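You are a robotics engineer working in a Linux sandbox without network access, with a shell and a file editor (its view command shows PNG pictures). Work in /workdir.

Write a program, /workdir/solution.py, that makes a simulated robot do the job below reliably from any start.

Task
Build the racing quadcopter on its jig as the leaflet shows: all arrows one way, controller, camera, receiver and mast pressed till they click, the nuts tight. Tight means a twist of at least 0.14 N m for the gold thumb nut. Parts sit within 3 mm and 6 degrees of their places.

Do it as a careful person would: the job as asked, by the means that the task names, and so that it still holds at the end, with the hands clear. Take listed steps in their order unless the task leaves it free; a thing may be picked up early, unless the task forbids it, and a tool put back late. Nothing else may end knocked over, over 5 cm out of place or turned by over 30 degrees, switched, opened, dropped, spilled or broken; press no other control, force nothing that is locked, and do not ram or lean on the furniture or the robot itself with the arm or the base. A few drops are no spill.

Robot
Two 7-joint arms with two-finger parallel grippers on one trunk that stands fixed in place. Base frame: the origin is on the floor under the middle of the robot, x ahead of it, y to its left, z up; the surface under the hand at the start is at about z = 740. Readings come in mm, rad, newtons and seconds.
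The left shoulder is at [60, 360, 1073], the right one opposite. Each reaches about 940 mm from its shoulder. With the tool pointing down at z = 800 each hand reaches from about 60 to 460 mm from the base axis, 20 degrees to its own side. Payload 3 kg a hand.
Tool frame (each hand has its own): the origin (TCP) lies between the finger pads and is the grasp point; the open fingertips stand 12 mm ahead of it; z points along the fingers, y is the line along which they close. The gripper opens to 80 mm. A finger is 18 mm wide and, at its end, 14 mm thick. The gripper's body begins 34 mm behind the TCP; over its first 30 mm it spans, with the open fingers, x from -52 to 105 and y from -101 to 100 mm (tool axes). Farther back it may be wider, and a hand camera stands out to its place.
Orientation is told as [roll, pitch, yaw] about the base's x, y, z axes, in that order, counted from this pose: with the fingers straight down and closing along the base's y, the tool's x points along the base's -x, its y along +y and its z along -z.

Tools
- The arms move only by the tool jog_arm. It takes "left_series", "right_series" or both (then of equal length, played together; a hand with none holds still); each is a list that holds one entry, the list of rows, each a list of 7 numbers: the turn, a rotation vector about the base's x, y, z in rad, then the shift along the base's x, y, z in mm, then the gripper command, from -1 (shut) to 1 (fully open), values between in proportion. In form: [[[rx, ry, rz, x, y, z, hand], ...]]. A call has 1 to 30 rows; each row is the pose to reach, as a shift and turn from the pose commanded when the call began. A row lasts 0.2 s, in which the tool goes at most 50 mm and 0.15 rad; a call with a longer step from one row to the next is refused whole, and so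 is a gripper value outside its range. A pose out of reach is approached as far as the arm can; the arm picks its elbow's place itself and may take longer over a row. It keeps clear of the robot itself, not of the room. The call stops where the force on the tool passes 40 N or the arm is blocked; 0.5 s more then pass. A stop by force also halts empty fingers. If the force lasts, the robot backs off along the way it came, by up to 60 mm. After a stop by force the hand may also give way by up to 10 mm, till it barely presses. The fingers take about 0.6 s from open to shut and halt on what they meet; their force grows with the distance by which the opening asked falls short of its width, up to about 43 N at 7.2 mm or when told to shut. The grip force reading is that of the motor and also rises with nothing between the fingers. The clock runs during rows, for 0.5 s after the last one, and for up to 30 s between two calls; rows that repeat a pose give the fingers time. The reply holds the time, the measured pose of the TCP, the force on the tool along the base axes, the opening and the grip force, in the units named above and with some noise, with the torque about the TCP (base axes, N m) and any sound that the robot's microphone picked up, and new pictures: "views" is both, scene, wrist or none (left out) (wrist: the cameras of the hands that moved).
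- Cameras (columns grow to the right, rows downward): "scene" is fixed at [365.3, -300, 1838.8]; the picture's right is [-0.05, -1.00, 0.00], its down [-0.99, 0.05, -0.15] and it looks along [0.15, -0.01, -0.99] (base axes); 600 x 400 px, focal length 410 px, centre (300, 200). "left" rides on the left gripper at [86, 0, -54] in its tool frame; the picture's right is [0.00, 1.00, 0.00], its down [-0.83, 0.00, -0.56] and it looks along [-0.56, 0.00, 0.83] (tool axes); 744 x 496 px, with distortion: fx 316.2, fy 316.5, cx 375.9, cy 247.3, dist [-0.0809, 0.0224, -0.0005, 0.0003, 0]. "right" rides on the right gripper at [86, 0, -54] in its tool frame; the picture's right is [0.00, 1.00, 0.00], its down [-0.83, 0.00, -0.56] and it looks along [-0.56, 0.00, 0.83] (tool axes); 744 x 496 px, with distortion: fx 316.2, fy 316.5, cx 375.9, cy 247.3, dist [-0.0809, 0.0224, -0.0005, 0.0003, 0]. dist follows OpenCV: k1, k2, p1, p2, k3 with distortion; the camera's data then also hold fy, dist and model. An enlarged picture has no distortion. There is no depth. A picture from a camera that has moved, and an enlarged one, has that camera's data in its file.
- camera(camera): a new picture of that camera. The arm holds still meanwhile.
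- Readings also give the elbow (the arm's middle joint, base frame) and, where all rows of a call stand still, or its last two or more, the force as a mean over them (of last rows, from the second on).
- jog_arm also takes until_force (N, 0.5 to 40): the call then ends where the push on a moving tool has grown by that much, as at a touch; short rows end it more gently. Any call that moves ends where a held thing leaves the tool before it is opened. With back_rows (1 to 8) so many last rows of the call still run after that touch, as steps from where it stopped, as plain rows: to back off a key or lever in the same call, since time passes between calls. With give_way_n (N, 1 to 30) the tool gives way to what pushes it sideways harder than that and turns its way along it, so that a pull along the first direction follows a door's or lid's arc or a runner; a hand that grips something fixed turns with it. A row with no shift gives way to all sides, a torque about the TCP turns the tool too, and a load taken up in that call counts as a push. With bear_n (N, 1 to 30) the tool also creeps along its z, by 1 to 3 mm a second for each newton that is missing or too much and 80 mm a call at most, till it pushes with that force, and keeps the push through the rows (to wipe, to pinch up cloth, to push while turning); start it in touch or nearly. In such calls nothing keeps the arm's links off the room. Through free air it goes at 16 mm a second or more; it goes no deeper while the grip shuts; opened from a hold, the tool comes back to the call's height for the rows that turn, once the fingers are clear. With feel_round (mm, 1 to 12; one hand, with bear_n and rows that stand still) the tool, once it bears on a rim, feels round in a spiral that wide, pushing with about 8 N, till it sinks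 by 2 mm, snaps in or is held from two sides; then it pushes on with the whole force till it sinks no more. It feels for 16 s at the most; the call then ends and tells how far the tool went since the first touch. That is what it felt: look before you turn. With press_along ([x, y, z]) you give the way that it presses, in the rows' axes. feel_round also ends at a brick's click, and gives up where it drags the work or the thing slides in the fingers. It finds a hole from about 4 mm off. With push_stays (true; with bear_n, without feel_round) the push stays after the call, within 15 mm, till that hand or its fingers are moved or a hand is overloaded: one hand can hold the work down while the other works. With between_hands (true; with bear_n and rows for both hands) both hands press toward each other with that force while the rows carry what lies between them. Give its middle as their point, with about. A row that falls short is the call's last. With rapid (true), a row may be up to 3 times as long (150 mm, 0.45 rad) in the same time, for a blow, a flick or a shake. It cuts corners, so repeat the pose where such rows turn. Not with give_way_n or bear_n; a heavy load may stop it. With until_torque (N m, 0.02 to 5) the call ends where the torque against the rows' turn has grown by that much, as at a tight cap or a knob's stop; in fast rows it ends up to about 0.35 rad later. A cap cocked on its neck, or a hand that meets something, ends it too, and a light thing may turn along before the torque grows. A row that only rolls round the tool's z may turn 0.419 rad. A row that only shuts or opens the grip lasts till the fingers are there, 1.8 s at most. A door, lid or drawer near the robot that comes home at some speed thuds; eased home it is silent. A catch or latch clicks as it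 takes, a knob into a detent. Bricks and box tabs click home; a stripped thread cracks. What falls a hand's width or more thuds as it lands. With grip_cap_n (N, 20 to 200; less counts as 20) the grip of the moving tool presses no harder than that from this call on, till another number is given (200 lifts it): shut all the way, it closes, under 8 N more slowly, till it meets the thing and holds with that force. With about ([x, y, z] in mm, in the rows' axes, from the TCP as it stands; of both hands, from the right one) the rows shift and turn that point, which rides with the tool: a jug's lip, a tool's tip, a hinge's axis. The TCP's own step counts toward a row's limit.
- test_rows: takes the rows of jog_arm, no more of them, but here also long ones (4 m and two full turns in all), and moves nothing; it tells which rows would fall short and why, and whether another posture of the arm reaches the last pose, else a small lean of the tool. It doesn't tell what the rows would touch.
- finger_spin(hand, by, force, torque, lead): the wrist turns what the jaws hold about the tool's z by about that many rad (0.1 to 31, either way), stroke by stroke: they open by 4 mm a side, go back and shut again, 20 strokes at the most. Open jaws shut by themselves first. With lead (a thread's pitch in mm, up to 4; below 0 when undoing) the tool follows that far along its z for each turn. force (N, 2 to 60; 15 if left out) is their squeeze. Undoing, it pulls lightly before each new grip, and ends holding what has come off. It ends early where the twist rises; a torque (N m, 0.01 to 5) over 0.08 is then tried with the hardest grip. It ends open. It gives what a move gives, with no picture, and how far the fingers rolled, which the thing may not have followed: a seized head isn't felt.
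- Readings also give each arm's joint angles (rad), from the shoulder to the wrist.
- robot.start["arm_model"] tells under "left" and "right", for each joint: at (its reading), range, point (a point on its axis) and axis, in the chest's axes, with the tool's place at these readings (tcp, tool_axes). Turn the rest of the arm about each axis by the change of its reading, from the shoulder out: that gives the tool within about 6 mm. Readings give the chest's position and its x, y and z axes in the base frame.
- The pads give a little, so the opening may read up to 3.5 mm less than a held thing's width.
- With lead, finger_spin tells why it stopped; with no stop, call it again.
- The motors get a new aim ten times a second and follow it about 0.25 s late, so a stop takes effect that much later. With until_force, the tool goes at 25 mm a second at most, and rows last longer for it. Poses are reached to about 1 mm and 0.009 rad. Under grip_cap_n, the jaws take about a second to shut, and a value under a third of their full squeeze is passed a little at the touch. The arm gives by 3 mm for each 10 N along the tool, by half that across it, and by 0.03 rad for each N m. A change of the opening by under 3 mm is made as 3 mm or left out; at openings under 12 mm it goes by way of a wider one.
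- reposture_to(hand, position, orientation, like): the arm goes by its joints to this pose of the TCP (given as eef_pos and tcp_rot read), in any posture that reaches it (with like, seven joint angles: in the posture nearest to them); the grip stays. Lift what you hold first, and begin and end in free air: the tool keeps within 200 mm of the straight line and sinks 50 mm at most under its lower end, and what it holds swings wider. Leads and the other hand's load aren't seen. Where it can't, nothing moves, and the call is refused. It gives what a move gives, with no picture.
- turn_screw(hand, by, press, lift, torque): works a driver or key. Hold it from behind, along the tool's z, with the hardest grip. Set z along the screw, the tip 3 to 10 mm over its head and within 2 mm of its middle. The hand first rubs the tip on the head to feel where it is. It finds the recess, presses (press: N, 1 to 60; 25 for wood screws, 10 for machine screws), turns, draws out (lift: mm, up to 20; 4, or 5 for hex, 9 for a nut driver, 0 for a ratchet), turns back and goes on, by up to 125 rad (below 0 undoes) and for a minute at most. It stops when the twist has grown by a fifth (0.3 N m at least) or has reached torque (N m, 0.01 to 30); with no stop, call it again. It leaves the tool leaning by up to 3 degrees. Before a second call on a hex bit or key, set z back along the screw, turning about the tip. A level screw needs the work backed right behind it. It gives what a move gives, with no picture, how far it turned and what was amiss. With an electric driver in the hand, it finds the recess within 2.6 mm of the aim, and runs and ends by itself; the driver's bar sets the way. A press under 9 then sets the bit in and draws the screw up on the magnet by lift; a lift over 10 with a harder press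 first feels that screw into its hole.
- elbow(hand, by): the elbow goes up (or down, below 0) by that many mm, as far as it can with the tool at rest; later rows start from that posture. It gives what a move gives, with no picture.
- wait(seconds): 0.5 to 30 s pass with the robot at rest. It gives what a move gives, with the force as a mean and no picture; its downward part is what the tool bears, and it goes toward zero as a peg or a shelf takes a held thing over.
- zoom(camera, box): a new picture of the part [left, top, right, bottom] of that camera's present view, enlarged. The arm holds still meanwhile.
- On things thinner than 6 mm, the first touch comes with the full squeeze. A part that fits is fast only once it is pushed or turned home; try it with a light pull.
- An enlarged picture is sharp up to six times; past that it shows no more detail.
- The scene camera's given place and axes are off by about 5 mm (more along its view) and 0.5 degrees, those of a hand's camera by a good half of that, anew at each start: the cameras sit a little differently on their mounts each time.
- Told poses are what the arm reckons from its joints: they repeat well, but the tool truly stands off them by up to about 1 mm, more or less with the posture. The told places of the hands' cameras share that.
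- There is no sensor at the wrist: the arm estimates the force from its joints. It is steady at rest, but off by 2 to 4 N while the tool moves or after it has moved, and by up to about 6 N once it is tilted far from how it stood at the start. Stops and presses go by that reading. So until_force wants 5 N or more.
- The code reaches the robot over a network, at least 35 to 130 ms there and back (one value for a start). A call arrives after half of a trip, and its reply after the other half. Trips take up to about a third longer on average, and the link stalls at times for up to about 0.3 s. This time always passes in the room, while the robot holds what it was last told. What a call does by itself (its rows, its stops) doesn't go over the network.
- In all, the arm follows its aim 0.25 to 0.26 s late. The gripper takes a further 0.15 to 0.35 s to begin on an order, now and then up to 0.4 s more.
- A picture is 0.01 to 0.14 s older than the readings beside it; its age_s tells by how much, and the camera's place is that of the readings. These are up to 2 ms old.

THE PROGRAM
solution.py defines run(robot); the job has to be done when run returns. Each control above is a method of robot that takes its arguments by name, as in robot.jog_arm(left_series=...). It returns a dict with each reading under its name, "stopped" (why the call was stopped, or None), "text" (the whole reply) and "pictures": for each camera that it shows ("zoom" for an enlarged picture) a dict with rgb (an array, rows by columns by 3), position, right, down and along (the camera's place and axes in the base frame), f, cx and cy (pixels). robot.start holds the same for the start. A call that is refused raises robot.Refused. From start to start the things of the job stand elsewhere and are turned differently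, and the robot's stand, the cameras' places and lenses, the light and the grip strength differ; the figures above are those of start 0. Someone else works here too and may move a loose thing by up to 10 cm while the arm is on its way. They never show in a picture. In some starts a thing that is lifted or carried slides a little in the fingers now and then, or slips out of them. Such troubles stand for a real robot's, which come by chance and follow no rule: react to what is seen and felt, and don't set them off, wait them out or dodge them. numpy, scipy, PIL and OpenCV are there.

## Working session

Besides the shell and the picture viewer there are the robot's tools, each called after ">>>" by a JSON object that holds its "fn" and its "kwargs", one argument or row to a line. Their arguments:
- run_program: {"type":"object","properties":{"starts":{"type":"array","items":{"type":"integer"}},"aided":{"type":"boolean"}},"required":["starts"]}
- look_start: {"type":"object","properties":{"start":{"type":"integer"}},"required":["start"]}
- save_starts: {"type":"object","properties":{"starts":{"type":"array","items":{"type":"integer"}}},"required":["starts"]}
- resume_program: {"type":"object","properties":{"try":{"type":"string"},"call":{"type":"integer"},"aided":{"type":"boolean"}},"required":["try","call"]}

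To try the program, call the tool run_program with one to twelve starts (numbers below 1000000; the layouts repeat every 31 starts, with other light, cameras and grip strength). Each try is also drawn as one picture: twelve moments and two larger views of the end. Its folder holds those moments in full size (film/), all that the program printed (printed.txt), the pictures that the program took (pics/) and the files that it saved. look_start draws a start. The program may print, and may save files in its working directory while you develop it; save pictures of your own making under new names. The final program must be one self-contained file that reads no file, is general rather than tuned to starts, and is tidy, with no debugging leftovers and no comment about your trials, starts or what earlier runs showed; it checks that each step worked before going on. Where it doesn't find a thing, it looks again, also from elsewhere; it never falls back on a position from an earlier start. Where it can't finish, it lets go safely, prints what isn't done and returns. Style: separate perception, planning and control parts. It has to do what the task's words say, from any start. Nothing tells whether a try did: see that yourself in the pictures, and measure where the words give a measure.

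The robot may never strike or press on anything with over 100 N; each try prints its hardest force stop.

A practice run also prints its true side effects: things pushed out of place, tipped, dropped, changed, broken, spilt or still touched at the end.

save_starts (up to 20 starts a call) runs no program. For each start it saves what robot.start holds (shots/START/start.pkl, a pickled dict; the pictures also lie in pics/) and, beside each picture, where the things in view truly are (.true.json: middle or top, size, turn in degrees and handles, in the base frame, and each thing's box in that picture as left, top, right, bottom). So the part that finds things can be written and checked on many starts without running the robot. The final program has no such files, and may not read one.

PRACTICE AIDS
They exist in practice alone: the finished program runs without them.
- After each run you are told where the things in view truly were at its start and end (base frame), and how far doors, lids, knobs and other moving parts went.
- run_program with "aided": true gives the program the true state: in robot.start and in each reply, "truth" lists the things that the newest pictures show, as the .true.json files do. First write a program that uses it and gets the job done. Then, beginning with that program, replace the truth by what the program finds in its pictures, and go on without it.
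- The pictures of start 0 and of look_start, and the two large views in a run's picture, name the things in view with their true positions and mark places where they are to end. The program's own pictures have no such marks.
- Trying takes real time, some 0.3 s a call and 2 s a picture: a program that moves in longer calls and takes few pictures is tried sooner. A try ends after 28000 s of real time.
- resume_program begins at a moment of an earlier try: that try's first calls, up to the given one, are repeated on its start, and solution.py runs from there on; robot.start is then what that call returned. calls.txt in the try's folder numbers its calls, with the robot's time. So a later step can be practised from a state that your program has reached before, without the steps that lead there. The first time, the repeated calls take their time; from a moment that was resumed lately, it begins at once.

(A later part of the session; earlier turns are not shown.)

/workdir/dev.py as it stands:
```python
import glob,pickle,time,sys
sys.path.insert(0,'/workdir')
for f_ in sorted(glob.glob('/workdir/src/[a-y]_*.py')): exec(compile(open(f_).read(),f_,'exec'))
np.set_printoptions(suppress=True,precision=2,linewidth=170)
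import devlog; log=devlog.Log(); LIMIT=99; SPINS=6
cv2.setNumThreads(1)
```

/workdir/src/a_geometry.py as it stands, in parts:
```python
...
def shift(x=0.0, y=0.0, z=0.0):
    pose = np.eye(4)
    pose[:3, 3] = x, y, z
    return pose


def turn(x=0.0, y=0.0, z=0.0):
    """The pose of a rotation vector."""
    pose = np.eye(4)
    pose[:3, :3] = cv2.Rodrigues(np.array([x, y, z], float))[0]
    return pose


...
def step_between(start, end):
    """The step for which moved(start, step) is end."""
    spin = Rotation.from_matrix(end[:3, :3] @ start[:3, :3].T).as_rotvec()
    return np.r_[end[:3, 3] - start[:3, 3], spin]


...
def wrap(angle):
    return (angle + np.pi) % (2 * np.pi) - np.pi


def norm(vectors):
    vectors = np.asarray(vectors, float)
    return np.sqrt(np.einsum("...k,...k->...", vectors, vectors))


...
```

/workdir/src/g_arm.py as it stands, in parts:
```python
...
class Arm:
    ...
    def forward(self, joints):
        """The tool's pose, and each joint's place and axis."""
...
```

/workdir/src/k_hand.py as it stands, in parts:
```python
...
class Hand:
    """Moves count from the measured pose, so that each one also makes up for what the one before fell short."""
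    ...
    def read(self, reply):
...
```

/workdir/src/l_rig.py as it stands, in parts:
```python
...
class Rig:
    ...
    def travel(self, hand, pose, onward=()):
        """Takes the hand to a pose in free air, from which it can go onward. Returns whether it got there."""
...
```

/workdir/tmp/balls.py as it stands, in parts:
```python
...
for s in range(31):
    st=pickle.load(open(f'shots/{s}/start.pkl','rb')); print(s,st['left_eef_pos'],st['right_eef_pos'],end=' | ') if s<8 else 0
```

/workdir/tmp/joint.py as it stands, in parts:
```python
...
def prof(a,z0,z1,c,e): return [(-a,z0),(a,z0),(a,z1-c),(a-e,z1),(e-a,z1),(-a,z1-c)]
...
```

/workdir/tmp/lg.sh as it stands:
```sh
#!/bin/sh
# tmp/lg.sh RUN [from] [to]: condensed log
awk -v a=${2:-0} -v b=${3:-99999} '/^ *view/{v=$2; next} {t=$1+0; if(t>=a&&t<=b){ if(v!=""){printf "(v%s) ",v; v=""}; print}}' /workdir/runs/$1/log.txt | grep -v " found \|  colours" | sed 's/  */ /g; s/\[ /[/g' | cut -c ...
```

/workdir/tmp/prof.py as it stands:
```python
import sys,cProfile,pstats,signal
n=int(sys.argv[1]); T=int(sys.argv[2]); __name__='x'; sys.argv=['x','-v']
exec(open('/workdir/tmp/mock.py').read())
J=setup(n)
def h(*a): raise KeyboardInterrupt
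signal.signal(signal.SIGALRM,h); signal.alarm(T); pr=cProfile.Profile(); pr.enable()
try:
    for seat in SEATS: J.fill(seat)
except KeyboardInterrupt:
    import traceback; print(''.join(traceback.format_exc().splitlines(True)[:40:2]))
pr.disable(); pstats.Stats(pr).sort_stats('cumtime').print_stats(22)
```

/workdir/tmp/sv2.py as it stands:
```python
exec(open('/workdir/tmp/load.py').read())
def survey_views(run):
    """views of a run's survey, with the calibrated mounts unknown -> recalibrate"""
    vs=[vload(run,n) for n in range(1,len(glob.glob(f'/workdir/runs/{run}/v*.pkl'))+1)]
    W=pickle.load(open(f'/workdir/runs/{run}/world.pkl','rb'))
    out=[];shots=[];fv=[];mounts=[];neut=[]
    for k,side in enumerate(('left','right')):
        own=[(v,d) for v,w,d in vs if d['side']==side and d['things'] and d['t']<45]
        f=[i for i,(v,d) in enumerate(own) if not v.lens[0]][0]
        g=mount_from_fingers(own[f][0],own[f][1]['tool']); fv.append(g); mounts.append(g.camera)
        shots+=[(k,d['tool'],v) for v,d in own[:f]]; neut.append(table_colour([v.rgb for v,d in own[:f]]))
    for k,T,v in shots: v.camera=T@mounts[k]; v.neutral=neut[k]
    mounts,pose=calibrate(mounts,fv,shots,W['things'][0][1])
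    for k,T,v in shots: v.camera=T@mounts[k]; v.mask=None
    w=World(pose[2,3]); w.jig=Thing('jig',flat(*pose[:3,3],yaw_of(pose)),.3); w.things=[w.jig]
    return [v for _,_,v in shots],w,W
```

View /workdir/tmp/o.png

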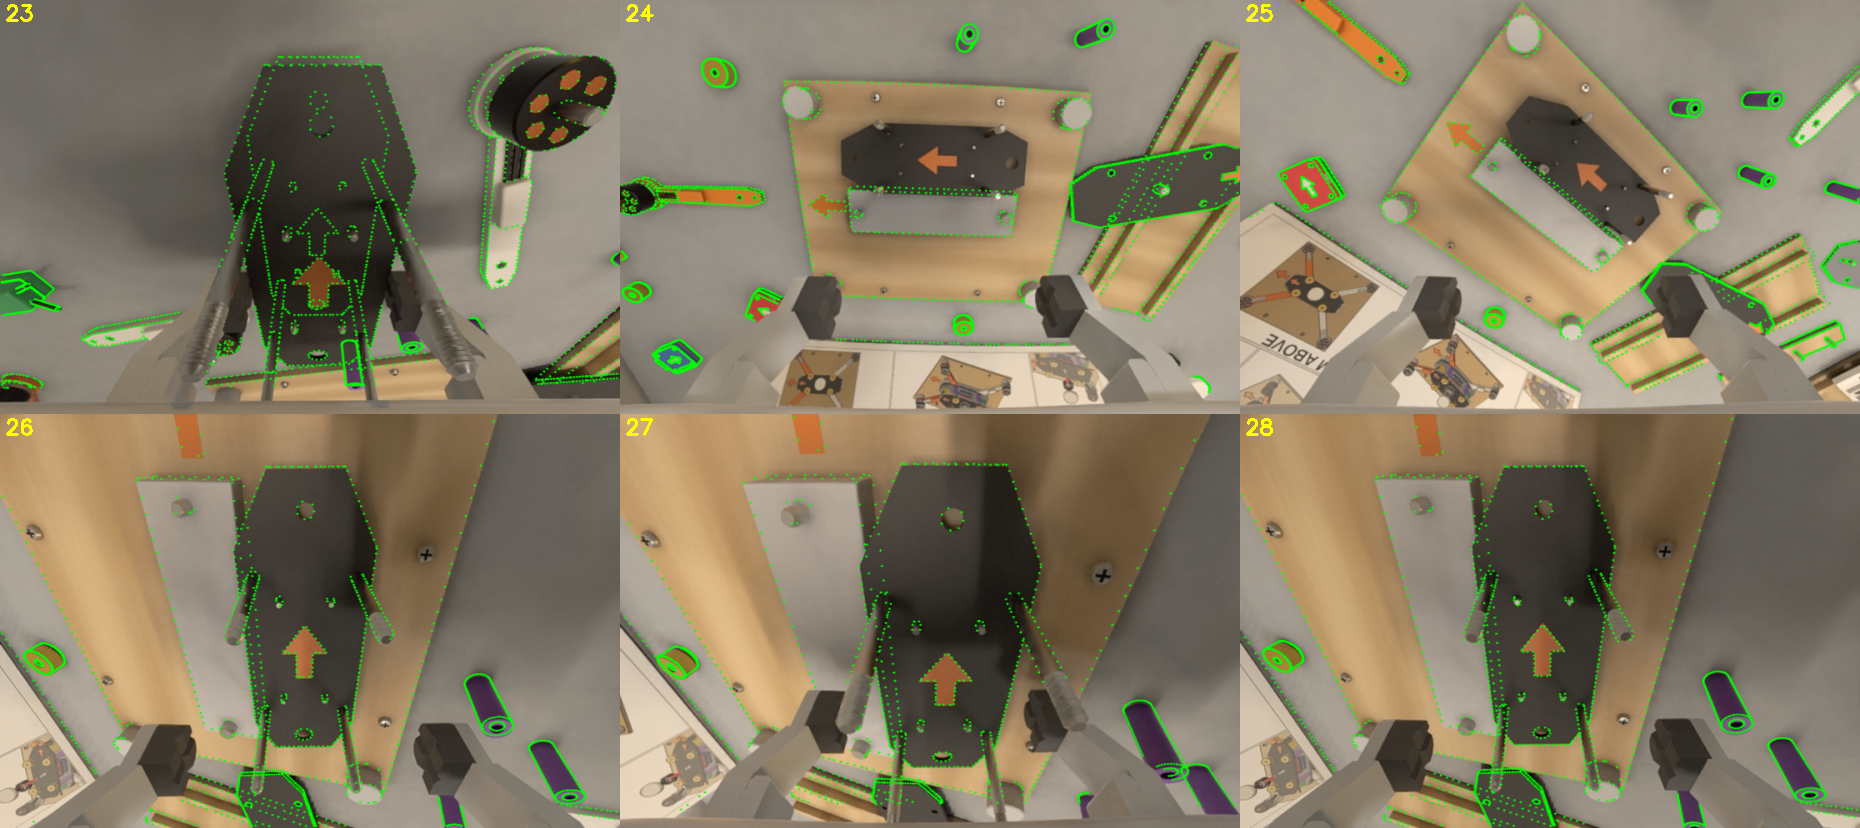

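```bash
cd /workdir; f(){ grep -n -B$3 -A$4 "$2" runs/$1/calls_log.txt | grep -v "found\|colours" | sed "s/\['stops so far.*//; s/{'.*stops so far.*//; s/  */ /g" | cut -c1-230; echo; }; f 018_start44 "travel right stopped in row 11" 8 8;  f 018_start44 "travel right stopped in row 27" 16 8; f 018_start59 "travel right stopped in row 4" 10 6; f 018_start59 "travel right stopped in row 24" 14 12; head -c 1500 runs/018_start44/calls.txt
```

```text
251- -> 193.2 r [ 617.4 -352.1 777. ] F[-1.9 -1.6 0.7] w26.9 q[-0.62 1.7 ] 
252- jog right n=1 last=[ 0. 0. 0. 0. 0. 20. -1.] {}
253- -> 194.0 r [ 616.4 -352.1 797.3] F[-0.8 -0.6 0.6] w26.9 q[-0.57 1.6 ] 
254- view 24
255- 194.0 held white arm 0.59 [-0.38 -0.01 0.18 -0.01 0.14 -0.02] 0.66 [-1.09 0.25 0.97 -0.5 0.14 0.08]
256- -> 195.6 r [ 616.9 -351.8 797.2] F[-1.4 -1.5 1.2] w26.9 q[-0.41 1.79] ['right hand out of reach, approached as far as the arm can: row 1', 'stops so far: 2'] 
257- jog right n=17 last=[ 0.13 0.35 0.69 230.86 -15.12 36.34 -1. ] {}
258- -> 199.2 r [ 762.7 -360.2 881.2] F[ 0.1 -1.3 0.3] w26.7 q[0.41 0.21] stopped in row 11 (right hand): the arm was blocked; the commanded pose is now the measured one ['the right forearm leant on something, up to 38 N', 'stops 
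259: 199.2 travel right stopped in row 11 (right hand): the arm was blocked; the commanded pose is now the measured one [ 763. -360. 881.] [ 848. -367. 834.]
260- jog right n=3 last=[ 0. 0. 0. 0. 0. 0. -1.] {}
261- -> 200.4 r [ 762.8 -360.1 881.3] F[ 0.2 -1.3 0.4] w26.7 q[0.41 0.22] 
262- -> 201.6 r [ 762.9 -359.9 881.6] F[-0.2 -0.7 0.2] w26.7 q[0.24 0.1 ] ['right hand out of reach, approached as far as the arm can: row 1', 'stops so far: 3'] 
263- jog right n=4 last=[ 0.03 0.13 0.07 86.89 0.65 -48.06 -1. ] {}
264- -> 203.0 r [ 850. -359.3 833.5] F[-0.9 -1.2 0.5] w26.7 q[ 0.25 -0.02] 
265- view 25
266- 203.0 held white arm 0.65 [ 1.02 -0.02 0.13 -0.06 0.34 0.26] 0.62 [ 0.47 -0.29 -0.65 0.47 -0.06 -0.05]
267- 203.0 stroke controller [ 893. -367. 744.] [-73. 13. 0.] 21 685

360- -> 291.7 r [ 397.4 -162.4 801.7] F[ 0.9 -0.8 -0.1] w80.0 q[2.28 0.96] 
361- jog right n=1 last=[0. 0. 0. 0. 0. 0. 1.] {}
362- -> 292.5 r [ 397.4 -162.6 801.6] F[ 0.9 -0.9 0. ] w80.0 q[2.28 0.96] 
363- view 32
364- 292.5 close bottom plate 0.87 0.84 0.1
366- 292.5 inspect bottom plate 0.84 [ 0.35 0.41 0.16 -0. 0. -0.19]
367- 292.5 close orange arm 0.84 0.85 0.2
369- -> 295.3 r [ 398.1 -163.2 801.1] F[ 0.3 -1. 0.2] w80.0 q[2.83 1.37] ['right hand out of reach, approached as far as the arm can: row 1', 'stops so far: 3'] 
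370- 295.3 travel right no route [ 398. -163. 801.] [ 399. -162. 762.]
371- -> 307.9 r [ 397.9 -163. 801.2] F[ 0.2 -0.8 0.4] w80.0 q[2.83 1.36] ['right hand out of reach, approached as far as the arm can: row 1', 'stops so far: 3'] 
372- 307.9 travel right no route [ 398. -163. 801.] [ 403. -170. 762.]
373- -> 320.4 r [ 397.9 -163. 801.2] F[ 0.3 -0.8 0.3] w80.0 q[2.83 1.36] ['right hand out of reach, approached as far as the arm can: row 1', 'stops so far: 3'] 
374- jog right n=27 last=[ 0.01 0. 2.8 37.45 33.01 188.18 1. ] {}
375- -> 327.7 r [ 435.1 -129.3 987.8] F[ 0.5 -1.2 0.7] w80.0 q[ 2.05 -0.74] stopped in row 27 (right hand): the arm was blocked (forearm on something outside); the commanded pose is now the measured one ['the right forearm leant o
376: 327.7 travel right stopped in row 27 (right hand): the arm was blocked (forearm on something outside); the commanded pose is now the measured one [ 435. -129. 988.] [ 399. -162. 762.]
377- jog right n=3 last=[0. 0. 0. 0. 0. 0. 1.] {}
378- -> 328.9 r [ 435.1 -129.3 987.7] F[ 0.4 -1.2 0.7] w80.0 q[ 2.05 -0.74] ['the right forearm leant on something, up to 15 N', 'hardest press of base, trunk or arm so far: 48 N', 'stops so far: 4'] 
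379- -> 330.2 r [ 435.1 -129.6 988.2] F[-0.2 0. 0.5] w80.0 q[ 2.35 -0.9 ] ['right hand out of reach, approached as far as the arm can: row 1', 'the right forearm leant on something, up to 17 N', 'hardest press of base, trunk or ar
380- jog right n=7 last=[ 0.01 0.01 0.43 -31.66 -40.65 -226.51 1. ] {}
381- -> 332.3 r [ 402.8 -171.4 761.4] F[-0.7 0.4 1.1] w80.0 q[ 2.68 -2.29] ['hardest press of base, trunk or arm so far: 48 N', 'stops so far: 4'] 
382- 332.3 take bottom plate right direct [9. 0. 2.] 0.56 [ 403.44 -170.25 751.69] 0 120 325
383- jog right n=1 last=[0. 0. 0. 0. 0. 0. 0.77] {'grip_cap_n': 60.0}
384- -> 333.5 r [ 402.8 -170.9 761.6] F[-0.7 0.4 1. ] w71.0 q[ 2.68 -2.28] ['hardest press of base, trunk or arm so far: 48 N', 'stops so far: 4'] 

342- jog right n=3 last=[ 0. 0. 0. 0. 0. 10. -0.08] {}
343- -> 267.3 r [ 396.9 -185.8 775.1] F[1.5 0.1 0.2] w36.7 q[ 0.85 -0.45] ['hardest press of base, trunk or arm so far: 36 N', 'stops so far: 1'] 
344- jog right n=1 last=[ 0. 0. 0. 0. 0. 16. -0.08] {}
345- -> 268.1 r [ 397.2 -186.5 791.7] F[ 1.3 -1.1 0.4] w36.7 q[ 0.89 -0.47] ['hardest press of base, trunk or arm so far: 36 N', 'stops so far: 1'] 
346- 268.1 find again nut [ 827. -418. 746.]
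347- -> 269.1 r [ 397.1 -186.1 791.9] F[ 1.2 -1.1 0.8] w36.7 q[ 0.76 -0.43] ['right hand out of reach, approached as far as the arm can: row 1', 'hardest press of base, trunk or arm so far: 36 N', 'stops so far: 1'] 
348- jog right n=22 last=[ 0.84 -0.09 -2.76 327.82 -182.73 91.72 1. ] {}
349- -> 274.3 r [ 725.5 -368.8 883.7] F[-1. -0.8 -0.9] w80.0 q[0.48 0.16] ['hardest press of base, trunk or arm so far: 36 N', 'stops so far: 1'] 
350- jog right n=4 last=[ -0.02 -0.09 -0.45 52.14 -29.42 14.68 1. ] {}
351- -> 275.5 r [ 757. -385.2 894.1] F[-0.2 0.6 -0.9] w80.0 q[0.44 0.38] stopped in row 4 (right hand): the arm was blocked (forearm on something outside); the commanded pose is now the measured one ['the right forearm leant on so
352: 275.5 travel right stopped in row 4 (right hand): the arm was blocked (forearm on something outside); the commanded pose is now the measured one [ 757. -385. 894.] [ 778. -398. 898.]
353- jog right n=3 last=[0. 0. 0. 0. 0. 0. 1.] {}
354- -> 276.7 r [ 757. -385.2 893.9] F[-0.3 0.6 -0.9] w80.0 q[0.44 0.38] ['the right forearm leant on something, up to 9 N', 'hardest press of base, trunk or arm so far: 36 N', 'stops so far: 2'] 
355- -> 277.8 r [ 756.8 -385.7 893.8] F[-0.9 0.6 0.5] w80.0 q[0.28 0.31] ['right hand out of reach, approached as far as the arm can: row 1', 'the right forearm leant on something, up to 9 N', 'hardest press of base, trunk or arm 
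356- jog right n=3 last=[ -0.01 -0.03 0.16 16.95 -30.57 4.58 1. ] {}
357- -> 278.9 r [ 773.5 -416.4 898.1] F[-0.3 -0.3 0.5] w80.0 q[0.29 0.13] ['hardest press of base, trunk or arm so far: 36 N', 'stops so far: 2'] 
358- jog right n=1 last=[0. 0. 0. 0. 0. 0. 1.] {}

521- -> 409.1 r [ 650. -121.4 778. ] F[ 0.7 1.1 -0.4] w71.4 q[2.5 1.49] ['hardest press of base, trunk or arm so far: 36 N', 'stops so far: 2'] 
522- jog right n=1 last=[0. 0. 0. 0. 0. 0. 0.77] {}
523- -> 409.8 r [ 650. -121.3 777.8] F[ 0.6 1.1 -0.2] w71.4 q[2.5 1.49] ['hardest press of base, trunk or arm so far: 36 N', 'stops so far: 2'] 
524- view 43
525- 409.8 build 0.9 [-0.05 0.04 -0.78 -0.02 0.03 0.02]
526- 409.8 seated? bottom plate 0.85 [ 0.15 -0.6 -0.02 0.02 0.08 -0.18]
527- 409.8 SEATED bottom plate
528- -> 411.2 r [ 649.8 -121. 779. ] F[ 0.1 1. -0.8] w71.4 q[2.85 1.73] ['right hand out of reach, approached as far as the arm can: row 1', 'hardest press of base, trunk or arm so far: 36 N', 'stops so far: 2'] 
529- 411.2 travel right no route [ 650. -121. 779.] [ 380. -380. 990.]
530- jog right n=2 last=[ 0. 0. 0. 0. 0. 40. 1.] {}
531- -> 419.1 r [ 649.8 -121.3 818.3] F[ 0.5 -0.2 -0.5] w80.0 q[2.72 1.69] ['hardest press of base, trunk or arm so far: 36 N', 'stops so far: 2'] 
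532- -> 420.1 r [ 649.7 -121.3 818.2] F[ 1.1 -1.3 -0.1] w80.0 q[2.85 1.77] ['right hand out of reach, approached as far as the arm can: row 1', 'hardest press of base, trunk or arm so far: 36 N', 'stops so far: 2'] 
533- jog right n=26 last=[ -0.01 0. 1.57 -269.7 -258.7 171.8 1. ] {}
534- -> 428.1 r [ 482.5 -301.8 987.3] F[-0.2 -0.2 0. ] w80.0 q[2.47 0.33] stopped in row 24 (right hand): the arm was blocked (forearm on something outside); the commanded pose is now the measured one ['the right forearm leant on 
535: 428.1 travel right stopped in row 24 (right hand): the arm was blocked (forearm on something outside); the commanded pose is now the measured one [ 482. -302. 987.] [ 380. -380. 990.]
536- jog right n=3 last=[0. 0. 0. 0. 0. 0. 1.] {}
537- -> 429.2 r [ 482.6 -302.1 987.3] F[-0.4 -0.7 -0.6] w80.0 q[2.47 0.33] ['hardest press of base, trunk or arm so far: 36 N', 'stops so far: 3'] 
538- jog right n=2 last=[ 0. 0. 0. 0. 0. 40. 1.] {}
539- -> 430.2 r [ 482.9 -301.4 1005. ] F[ 0.2 -0.3 -1.9] w80.0 q[2.44 0.36] stopped in row 2 (right hand): the arm was blocked (forearm on something outside); the commanded pose is now the measured one ['the right forearm leant on
540- -> 431.4 r [ 483.1 -301.5 1004.8] F[-0.3 -1.1 -1.6] w80.0 q[2.66 0.27] ['right hand out of reach, approached as far as the arm can: row 1', 'the right forearm leant on something, up to 12 N', 'hardest press of base, trunk or 
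541- 431.4 travel right no route [ 483. -302. 1005.] [ 380. -380. 990.]
542- jog right n=2 last=[ 0. 0. 0. 0. 0. 40. 1.] {}
543- -> 438.7 r [ 482.6 -302.2 1044.4] F[-0.1 -0.8 -2.3] w80.0 q[2.57 0.33] ['hardest press of base, trunk or arm so far: 36 N', 'stops so far: 4'] 

1 3.0 s jog_arm
2 4.3 s jog_arm
3 7.1 s jog_arm
4 8.6 s jog_arm
5 8.8 s camera
6 12.0 s jog_arm
7 13.4 s elbow
8 15.6 s jog_arm
9 16.4 s jog_arm
10 16.6 s camera
11 18.6 s jog_arm
12 19.4 s jog_arm
13 19.5 s camera
14 20.5 s elbow
15 22.3 s jog_arm
16 23.1 s jog_arm
17 23.2 s camera
18 23.4 s zoom
19 27.2 s jog_arm
20 29.5 s jog_arm
21 30.4 s jog_arm
22 30.5 s camera
23 32.6 s jog_arm
24 33.4 s jog_arm
25 33.5 s camera
26 36.3 s jog_arm
27 37.9 s jog_arm
28 38.0 s camera
29 40.1 s jog_arm
30 40.9 s jog_arm
31 41.0 s camera
32 41.2 s zoom
33 70.0 s jog_arm
34 70.8 s jog_arm
35 70.9 s zoom
36 73.2 s jog_arm
37 74.4 s jog_arm
38 75.4 s jog_arm
39 76.7 s jog_arm
40 77.7 s jog_arm
41 78.9 s jog_arm
42 79.7 s jog_arm
43 79.8 s zoom
44 85.4 s jog_arm
45 85.5 s zoom
46 86.7 s jog_arm
47 88.5 s jog_arm
48 90.2 s jog_arm
49 91.6 s jog_arm
50 93.3 s elbow
51 96.9 s jog_arm
52 97.1 s zoom
53 98.2 s jog_arm
54 99.5 s jog_arm
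55 100.5 s jog_arm
56 101.7 s jog_arm
57 102.5 s jog_arm
58 103.4 s jog_arm
59 106.3 s elbow
60 111.5 s jog_arm
61 112.3 s jog_arm
62 112.4 s camera
63 113.6 s elbow
64 115.7 s jog_arm
65 116.5 s jog_arm
66 116.6 s camera
67 123.4 s jog_arm
68 124.2 s jog_arm
69 124.3 s zoom
70 127.7 s elbow
71 136.9 s jog_arm
72 138.3 s jog_arm
73 139.3 s jog_arm
74 140.5 s jog_arm
75 141.8 s jog_arm
76 143.0 s jog_arm
77 143.8 s jog_arm
78 143.9 s zoom
79 145.5 s elbow
80 149.8 s jog_arm
81 149.9 s zoom
82 151.1 s jog_arm
83 152.9 s jog_arm
84 154.9 s jog_arm
85 156.3 s jog_arm
86 1
```

```bash
cd /workdir
cat > solution.py <<'EOF'
exec(open('/workdir/dev.py').read())
def canon(arm,pose,q3=0.):
    behind = pose[:3, 3] - arm.wrist_behind * pose[:3, 2] - arm.shoulder
    q = np.array([np.arctan2(behind[1], behind[0]) * arm.axes[0, 2], 0.3, 0, 1.8, 0, 1.04, 0])
    tool, _, axes = arm.forward(q)
    q[6] = np.arctan2(np.cross(tool[:3, 1], pose[:3, 1]) @ axes[6], tool[:3, 1] @ pose[:3, 1])
    for _ in range(60):
        tool, points, axes = arm.forward(q)
        spin = cv2.Rodrigues(pose[:3, :3] @ tool[:3, :3].T)[0].ravel()
        miss = np.r_[(pose[:3, 3] - tool[:3, 3]) / 1000, spin, q3-q[2]]
        S = np.vstack([np.cross(axes, tool[:3, 3] - points).T / 1000, axes.T, np.eye(7)[2]])
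        c = S.T @ np.linalg.solve(S @ S.T + 1e-6 * np.eye(7), miss); q=q+c*min(1,.4/np.abs(c).max())
    q[6] = arm.limits[6].mean() + wrap(q[6] - arm.limits[6].mean())
    return q
def run(robot):
    h=Hand(robot,'right'); t=0
    P=lambda x,y,z,yaw,lean=0: shift(x,y,z)@turn(z=yaw*DEG)@TOOL_DOWN@turn(y=lean*DEG)
    L=[(P(450,-350,900,0),0),(P(700,-150,880,90),0),(P(700,-150,880,-90),0),(P(700,-150,880,-90),-.4),(P(700,-150,880,-90),.1),(P(380,-100,860,170),0),(P(600,100,860,150,40),0),(P(600,95,862,150,40),0),(P(400,-300,850,0,-26),0),(P(420,-350,990,0),0)]
    one=robot.start['right_eef_pos'][1]
    if abs(one+463.2)>.5 and False: pass
    for pose,q3 in L:
        q=canon(h.arm,pose,q3); q0=h.joints
        e=Rotation.from_matrix(pose[:3,:3]@TOOL_DOWN[:3,:3]).as_euler('xyz')
        try: r=robot.reposture_to(hand='right',position=pose[:3,3].tolist(),orientation=e.tolist(),like=q.tolist())
        except robot.Refused as x: print('refused',x); continue
        h.read(r); print(f"dt {r['t']-t:.2f} dq {np.abs(q-q0).max():.2f} dx {norm(pose[:3,3]-h.arm.forward(q0)[0][:3,3]):.0f}",'qerr',(h.joints-q).round(3),'miss',step_between(pose,h.pose).round(3),r['stopped'],[l for l in r['text'].split('\n') if not l.startswith(('t:','left_','right_','chest'))]); t=r['t']
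EOF
```

```text
(no output)
```

>>> {"fn": "run_program", "kwargs": {
  "starts": [35],
  "aided": true
}}

```text
start 35: the program ran to its end; ended at 29 s after 10 calls; force stops 0; side effects: none; picture: runs/019_start35/film.png
truly, at the start (base frame, mm): bottom plate middle [478.0, -3.0, 766.0], turned -88.0 degrees; orange motor arm middle [651.0, -376.0, 757.0], turned -89.0 degrees; orange motor arm middle [361.0, -248.0, 757.0], turned -45.0 degrees; white motor arm middle [839.0, -435.0, 757.0], turned -87.0 degrees; white motor arm middle [742.0, -364.0, 757.0], turned -60.0 degrees; grey deck plate middle [515.0, 199.0, 761.0], turned -166.0 degrees; blue power board middle [370.0, -402.0, 744.0], turned -13.0 degrees; purple standoff middle [673.0, 287.0, 755.0], turned -105.0 degrees; purple standoff middle [832.0, 199.0, 755.0], turned 99.0 degrees; purple standoff middle [781.0, 208.0, 755.0], turned 43.0 degrees; purple standoff middle [616.0, -141.0, 761.0], turned -114.0 degrees; top plate middle [669.0, 60.0, 760.0], turned 83.0 degrees; red flight controller middle [588.0, -332.0, 745.0], turned -179.0 degrees; yellow nose camera middle [436.0, -503.0, 749.0], turned 149.0 degrees; green tail receiver middle [483.0, -438.0, 748.0], turned -106.0 degrees; white compass mast middle [737.0, 268.0, 762.0], turned -112.0 degrees
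truly, at the end (base frame, mm): bottom plate middle [478.0, -3.0, 766.0], turned -88.0 degrees; orange motor arm middle [651.0, -376.0, 757.0], turned -89.0 degrees; orange motor arm middle [361.0, -248.0, 757.0], turned -45.0 degrees; white motor arm middle [839.0, -435.0, 757.0], turned -87.0 degrees; white motor arm middle [742.0, -364.0, 757.0], turned -60.0 degrees; grey deck plate middle [515.0, 199.0, 761.0], turned -166.0 degrees; blue power board middle [370.0, -402.0, 744.0], turned -13.0 degrees; purple standoff middle [673.0, 287.0, 755.0], turned -105.0 degrees; purple standoff middle [832.0, 199.0, 755.0], turned 99.0 degrees; purple standoff middle [781.0, 208.0, 755.0], turned 43.0 degrees; purple standoff middle [616.0, -141.0, 761.0], turned -114.0 degrees; top plate middle [669.0, 60.0, 760.0], turned 83.0 degrees; red flight controller middle [588.0, -332.0, 745.0], turned -179.0 degrees; yellow nose camera middle [436.0, -503.0, 749.0], turned 149.0 degrees; green tail receiver middle [483.0, -438.0, 748.0], turned -106.0 degrees; white compass mast middle [737.0, 268.0, 762.0], turned -112.0 degrees
dt 1.40 dq 0.46 dx 150 qerr [-0.02  0.    0.02 -0.    0.01  0.   -0.01] miss [ 0.2 -0.1  0.2 -0.   0.   0. ] None []
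dt 2.50 dq 1.27 dx 320 qerr [-0.02  0.    0.02 -0.   -0.02  0.    0.01] miss [ 0.   0.8  0.4 -0.   0.   0. ] None []
dt 5.00 dq 3.13 dx 1 qerr [ 0.01 -0.   -0.02  0.    0.01 -0.   -0.01] miss [ 0.  -0.4 -0.3  0.  -0.   0. ] None []
dt 1.50 dq 0.38 dx 0 qerr [-0.01 -0.    0.01  0.   -0.01 -0.01  0.01] miss [ 0.4  0.6  0.2  0.  -0.  -0. ] None []
solution.py:12: RuntimeWarning: divide by zero encountered in scalar divide
  c = S.T @ np.linalg.solve(S @ S.T + 1e-6 * np.eye(7), miss); q=q+c*min(1,.4/np.abs(c).max())
dt 1.60 dq 0.49 dx 1 qerr [ 0.02  0.   -0.02 -0.01  0.02  0.   -0.01] miss [ 0.1 -0.3 -0.1  0.   0.  -0. ] None []
dt 6.40 dq 4.21 dx 325 qerr [-0.14 -0.    0.14  0.   -0.02  0.    0.01] miss [-0.5 -0.5  0.2 -0.   0.  -0. ] None []
refused it found no way there; nothing moved
refused it found no way there; nothing moved
dt 4.70 dq 2.57 dx 201 qerr [ 0.18 -0.   -0.17  0.   -0.01  0.    0.01] miss [ 0.1  0.3  0.3 -0.  -0.   0. ] None []
dt 5.60 dq 3.67 dx 150 qerr [ 0.02 -0.   -0.02 -0.   -0.01  0.    0.01] miss [ 0.1  0.2  0.1  0.  -0.  -0. ] None []
```

```bash
cd /workdir; for s in 38 44 51 59 61; do echo == $s; grep -A9 " stroke " runs/018_start$s/calls_log.txt | sed "s/\['stops so far.*//; s/{'.*stops so far.*//; s/  */ /g; s/\['hardest.*//; s/; the commanded.*//; s/the force on the tool changed by as much as was asked/FORCE/" | grep -v "jog right\|view\|held" | cut -c1-130; grep "find again\|found \(nut\|power\|contr\)" runs/018_start$s/log.txt | awk '$1>60' | cut -c1-100; done; echo; tmp/lg.sh 018_start59 160 205;  tmp/lg.sh 018_start59 280 340; tmp/lg.sh 018_start61 240 262
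```

```text
== 38
 104.8 stroke power board [ 901. -460. 744.] [-82. -5. 0.] 26 675
 -> 106.2 r [ 852.1 -457.5 831.3] F[1.1 1.4 0.4] w26.9 q[ 0.32 -2.42] 
 -> 108.0 r [ 852.3 -458.7 816.2] F[-1.4 1.4 0.9] w26.9 q[ 0.31 -2.41] 
 -> 110.0 r [ 822.1 -458. 816.2] F[ 0.2 1.3 -0.1] w26.9 q[ 0.29 -2.34] stopped in row 7 (right hand): the arm was blocked
 -> 111.4 r [ 827.8 -458. 827.8] F[ 0. 1.1 -1. ] w26.9 q[ 0.3 -2.37] ['the right forearm leant on something, up to 7 N', 'stops so
 -> 112.8 r [ 828.9 -457.8 828.5] F[ 1.3 1.3 -1.8] w26.9 q[ 0.09 -2.45] ['right hand out of reach, approached as far as the arm ca
 124.9 find again power board [ 871. -459.  744.]
 133.0 found power board [ 877. -455.  744.] 0.79 0
 192.0 find again bottom plate [ 650. -120.  739.]
== 44
 85.4 stroke controller [ 915. -362. 744.] [-85. -49. 0.] 32 693
 -> 86.7 r [ 874.8 -384.7 842.9] F[-0.8 -0.1 0.9] w26.7 q[ 0.52 -3.2 ] 
 -> 88.5 r [ 874.8 -385.7 827.6] F[ 0. -0.7 0.7] w26.7 q[ 0.52 -3.2 ] 
 -> 90.2 r [ 858.7 -393.4 826.8] F[-1.1 -0.5 0.7] w26.7 q[ 0.52 -3.17] stopped in row 5 (right hand): the arm was blocked (forearm
 -> 91.6 r [ 864.3 -390.5 838.5] F[-0.6 -1.1 0.2] w26.7 q[ 0.52 -3.19] 
 -> 93.3 r [ 863.9 -390.2 838.6] F[-0.1 -1.2 -0.1] w26.7 q[ 0.11 -3.36] ['right hand out of reach, approached as far as the arm ca
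--
 149.8 stroke controller [ 906. -365. 744.] [-70. -25. 0.] 21 699
 -> 151.1 r [ 860.9 -381.1 822.9] F[ 0.9 -1.5 1. ] w26.9 q[ 0.42 -0.24] 
 -> 152.9 r [ 861.7 -381.3 807.7] F[ 0.3 -2.2 0.8] w26.9 q[ 0.41 -0.24] 
 -> 154.9 r [ 833.9 -391.1 807.9] F[ 0.4 -0.4 0. ] w26.9 q[ 0.42 -0.22] stopped in row 7 (right hand): the arm was blocked
 -> 156.3 r [ 839.6 -388.8 819.5] F[-0.5 -1.1 -0.9] w26.9 q[ 0.42 -0.22] 
 -> 157.7 r [ 839.7 -389. 819.4] F[-0.5 -1.1 -0.8] w26.9 q[ 0.29 -0.28] ['right hand out of reach, approached as far as the arm ca
--
 203.0 stroke controller [ 893. -367. 744.] [-73. 13. 0.] 21 685
 -> 204.5 r [ 849.8 -359.9 822.3] F[-0.7 -0.8 0.9] w26.7 q[ 0.24 -0.03] 
 -> 206.1 r [ 850.3 -359. 809. ] F[-0.3 -1.3 1. ] w26.7 q[ 0.24 -0.03] 
 -> 209.7 r [ 777.9 -345.7 808.7] F[ 0.7 -1.5 0.1] w26.7 q[0.25 0.01] 
 -> 211.2 r [ 783.3 -347.1 820.5] F[ 0.5 -1.6 -1. ] w26.7 q[0.25 0.01] 
 102.5 find again controller [ 899. -371.  744.]
 116.5 found controller [ 906. -365.  744.] 0.81 0
 167.0 find again controller [ 879. -375.  744.]
 175.8 found controller [ 893. -367.  744.] 0.85 0
 220.1 find again controller [ 821. -354.  744.]
 229.4 found controller [ 845. -353.  745.] 0.82 0
== 51
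 104.6 stroke power board [ 815. -665. 744.] [-18. 38. 0.] 32 686
 -> 105.9 r [ 798.6 -624.2 840.6] F[-0.1 -1.4 0.2] w26.9 q[ 0.62 -2.77] 
 -> 107.8 r [ 797.7 -624.6 825.7] F[ 0.3 -0.2 0.1] w26.9 q[ 0.62 -2.77] 
 -> 110.1 r [ 778.7 -587.1 825.2] F[-0.3 1.2 -0.4] w26.9 q[ 0.63 -2.7 ] 
 -> 111.5 r [ 781.4 -592.6 836.8] F[-0.6 1.1 -1.4] w26.9 q[ 0.64 -2.71] 
 -> 113.3 r [ 781.9 -591.8 837.5] F[ 0.5 1. -1.3] w26.9 q[ 0.14 -2.98] ['right hand out of reach, approached as far as the arm can
--
 234.1 stroke nut [ 874. -670. 745.] [-107. 41. 0.] 21 650
 -> 236.3 r [ 819. -651.1 825.4] F[0.3 0.7 1.2] w26.9 q[ 0.46 -2.72] 
 -> 238.1 r [ 820.4 -649.6 809.1] F[0.6 1.5 0.6] w26.9 q[ 0.43 -2.71] 
 -> 243.3 r [ 713.2 -609.1 809.2] F[ 1.5 -0.6 1.2] w26.9 q[ 0.26 -2.42] 
 -> 244.7 r [ 718.5 -611.5 820.7] F[ 1.5 0.8 -1.1] w26.9 q[ 0.3 -2.46] 
 -> 246.2 r [ 718.5 -611.4 820.6] F[ 0.8 -0.3 0. ] w26.9 q[ 0.19 -2.62] ['right hand out of reach, approached as far as the arm ca
 122.6 find again power board [ 796. -628.  744.]
 133.7 found power board [ 800. -631.  744.] 0.8 0
 156.1 find again power board [ 624. -595.  744.]
 163.5 found power board [ 616. -595.  744.] 0.83 0
 258.9 find again nut [ 767. -630.  745.]
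 271.1 found nut [ 795. -642.  745.] 0.87 0
== 59
 247.7 stroke nut [ 908. -372. 746.] [-81. -45. 0.] 32 679
 -> 249.1 r [ 860.3 -398.2 842.4] F[-0.2 -2.1 -1.7] w26.7 q[ 0. -3.4] 
 -> 250.6 r [ 860.6 -398.3 827.2] F[-0.6 -0.7 0.6] w26.7 q[ 0.01 -3.4 ] 
 -> 254.8 r [ 778.9 -444.5 828. ] F[-0.5 0.7 -1.2] w26.7 q[-0.01 -3.45] 
 -> 256.2 r [ 784.3 -440.6 839. ] F[ 0.1 -0.3 -2.1] w26.7 q[-0. -3.45] 
 174.8 find again orange arm [ 411. -150.  740.]
 200.0 find again orange arm [ 454. -170.  757.]
 268.1 find again nut [ 827. -418.  746.]
 282.7 found nut [ 836. -411.  746.] 0.87 0
 313.3 find again bottom plate [745. 160. 740.]
== 61
 111.2 stroke nut [ 901. -355. 745.] [-41. 7. 0.] 21 678
 -> 112.4 r [ 846.6 -345.6 823.4] F[1.4 0.9 1. ] w26.8 q[ 0.5 -3.05] 
 -> 114.0 r [ 847.1 -345.6 808.9] F[ 0.3 -0.1 0.2] w26.8 q[ 0.49 -3.05] 
 -> 115.8 r [ 823.3 -341.2 809.3] F[ 1.8 -0.4 1.2] w26.8 q[ 0.5 -3.02] stopped in row 6 (right hand): the arm was blocked
 -> 117.3 r [ 829. -342.1 821.1] F[ 0.1 -0.1 -0.1] w26.8 q[ 0.51 -3.02] 
 -> 118.8 r [ 829.8 -342.7 821. ] F[-0.2 -0.5 -0.9] w26.8 q[ 0.12 -3.24] ['right hand out of reach, approached as far as the arm c
--
 167.3 stroke nut [ 892. -353. 745.] [-78. -46. -0.] 26 680
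 -> 168.7 r [ 844. -380.7 831.5] F[-1.4 -1.1 0.4] w26.8 q[ 0.18 -2.97] 
 -> 170.5 r [ 843.7 -381.3 815.8] F[-0.4 2.1 -1.2] w26.8 q[ 0.17 -2.97] 
 -> 174.7 r [ 766.2 -426.7 816.4] F[ 0.9 -1.1 -0.1] w26.8 q[ 0.13 -2.94] 
 -> 176.0 r [ 771. -423.4 827.9] F[-1.6 -0.5 -0.3] w26.8 q[ 0.14 -2.95] 
 129.6 find again nut [ 877. -350.  745.]
 139.5 found nut [ 892. -353.  745.] 0.86 0
 187.2 find again nut [ 814. -398.  745.]
 199.0 found nut [ 825. -392.  745.] 0.87 0

(v20) 164.8 close orange arm 0.91 0.91 0.3
 164.8 inspect orange arm 0.91 [0.78 0.38 0.14 -0. -0.01 0.15]
 167.5 take orange arm right direct [96 0 17] 3.05 [411.5 -149.9 765.89] 40 153 310
 171.9 gripped 26.7 27.8
(v21) 173.8 held orange arm 0.23 [0.26 0. 0.01 0.01 -0.01 0.05] 0.3 [-22.7 1.23 -2.61 -0.73 -22.02 0.36]
 174.8 dropped orange arm [411. -150. 798.]
 174.8 find again orange arm [411. -150. 740.]
(v23) 182.9 stock gone [] missing ['orange arm']
 182.9 tidy nut [908. -372. 746.]
 182.9 blocked nut [908. -372. 746.] []
(v24) 200.0 close orange arm 0.18 0.17 1.6
 200.0 inspect orange arm 0.1 [-3.43 -0.59 0.13 0. 0.01 2.58]
 200.0 not there orange arm [454. -170. 757.]
 200.0 find again orange arm [454. -170. 757.]
(v32) 282.7 stock gone [] missing ['nut']
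(v33) 293.8 close bottom plate 0.9 0.27 0.4
 293.8 inspect bottom plate 0.9 [0.77 1.09 0.76 -0.03 -0.08 -0.09]
 293.8 close top plate 0.91 0.31 0.3
 293.8 travel left no route [745. 159. 852.] [745. 81. 812.]
 306.4 take bottom plate left relay [-40 0 42] 2.0 [745.61 160.83 802.12] 0 90 628
 311.4 gripped 48.0 49
 313.3 dropped bottom plate [745. 160. 835.]
 313.3 find again bottom plate [745. 160. 740.]
(v35) 322.3 stock gone [] missing ['bottom plate']
(v36) 330.3 close bottom plate 0.93 0.31 0.3
 330.3 inspect bottom plate 0.93 [1.12 0.59 0.45 -0.04 -0.22 -0.07]
 333.3 take bottom plate left relay [40 0 42] 2.0 [748.34 92.76 802.5 ] 0 89 653
 338.2 gripped 48.0 49
(v29) 249.0 close bottom plate 0.89 0.2 22.7
 249.0 inspect bottom plate 0.89 [0.63 0.52 0.64 -0.13 -0.03 -0.04]
 252.0 take bottom plate left relay [0. 0. 2.] 2.78 [668.43 244.91 769.83] 0 -1 535
 258.2 gripped 0.0 58
 258.2 missed bottom plate 0.0
(v30) 260.3 stock gone [] missing []
```

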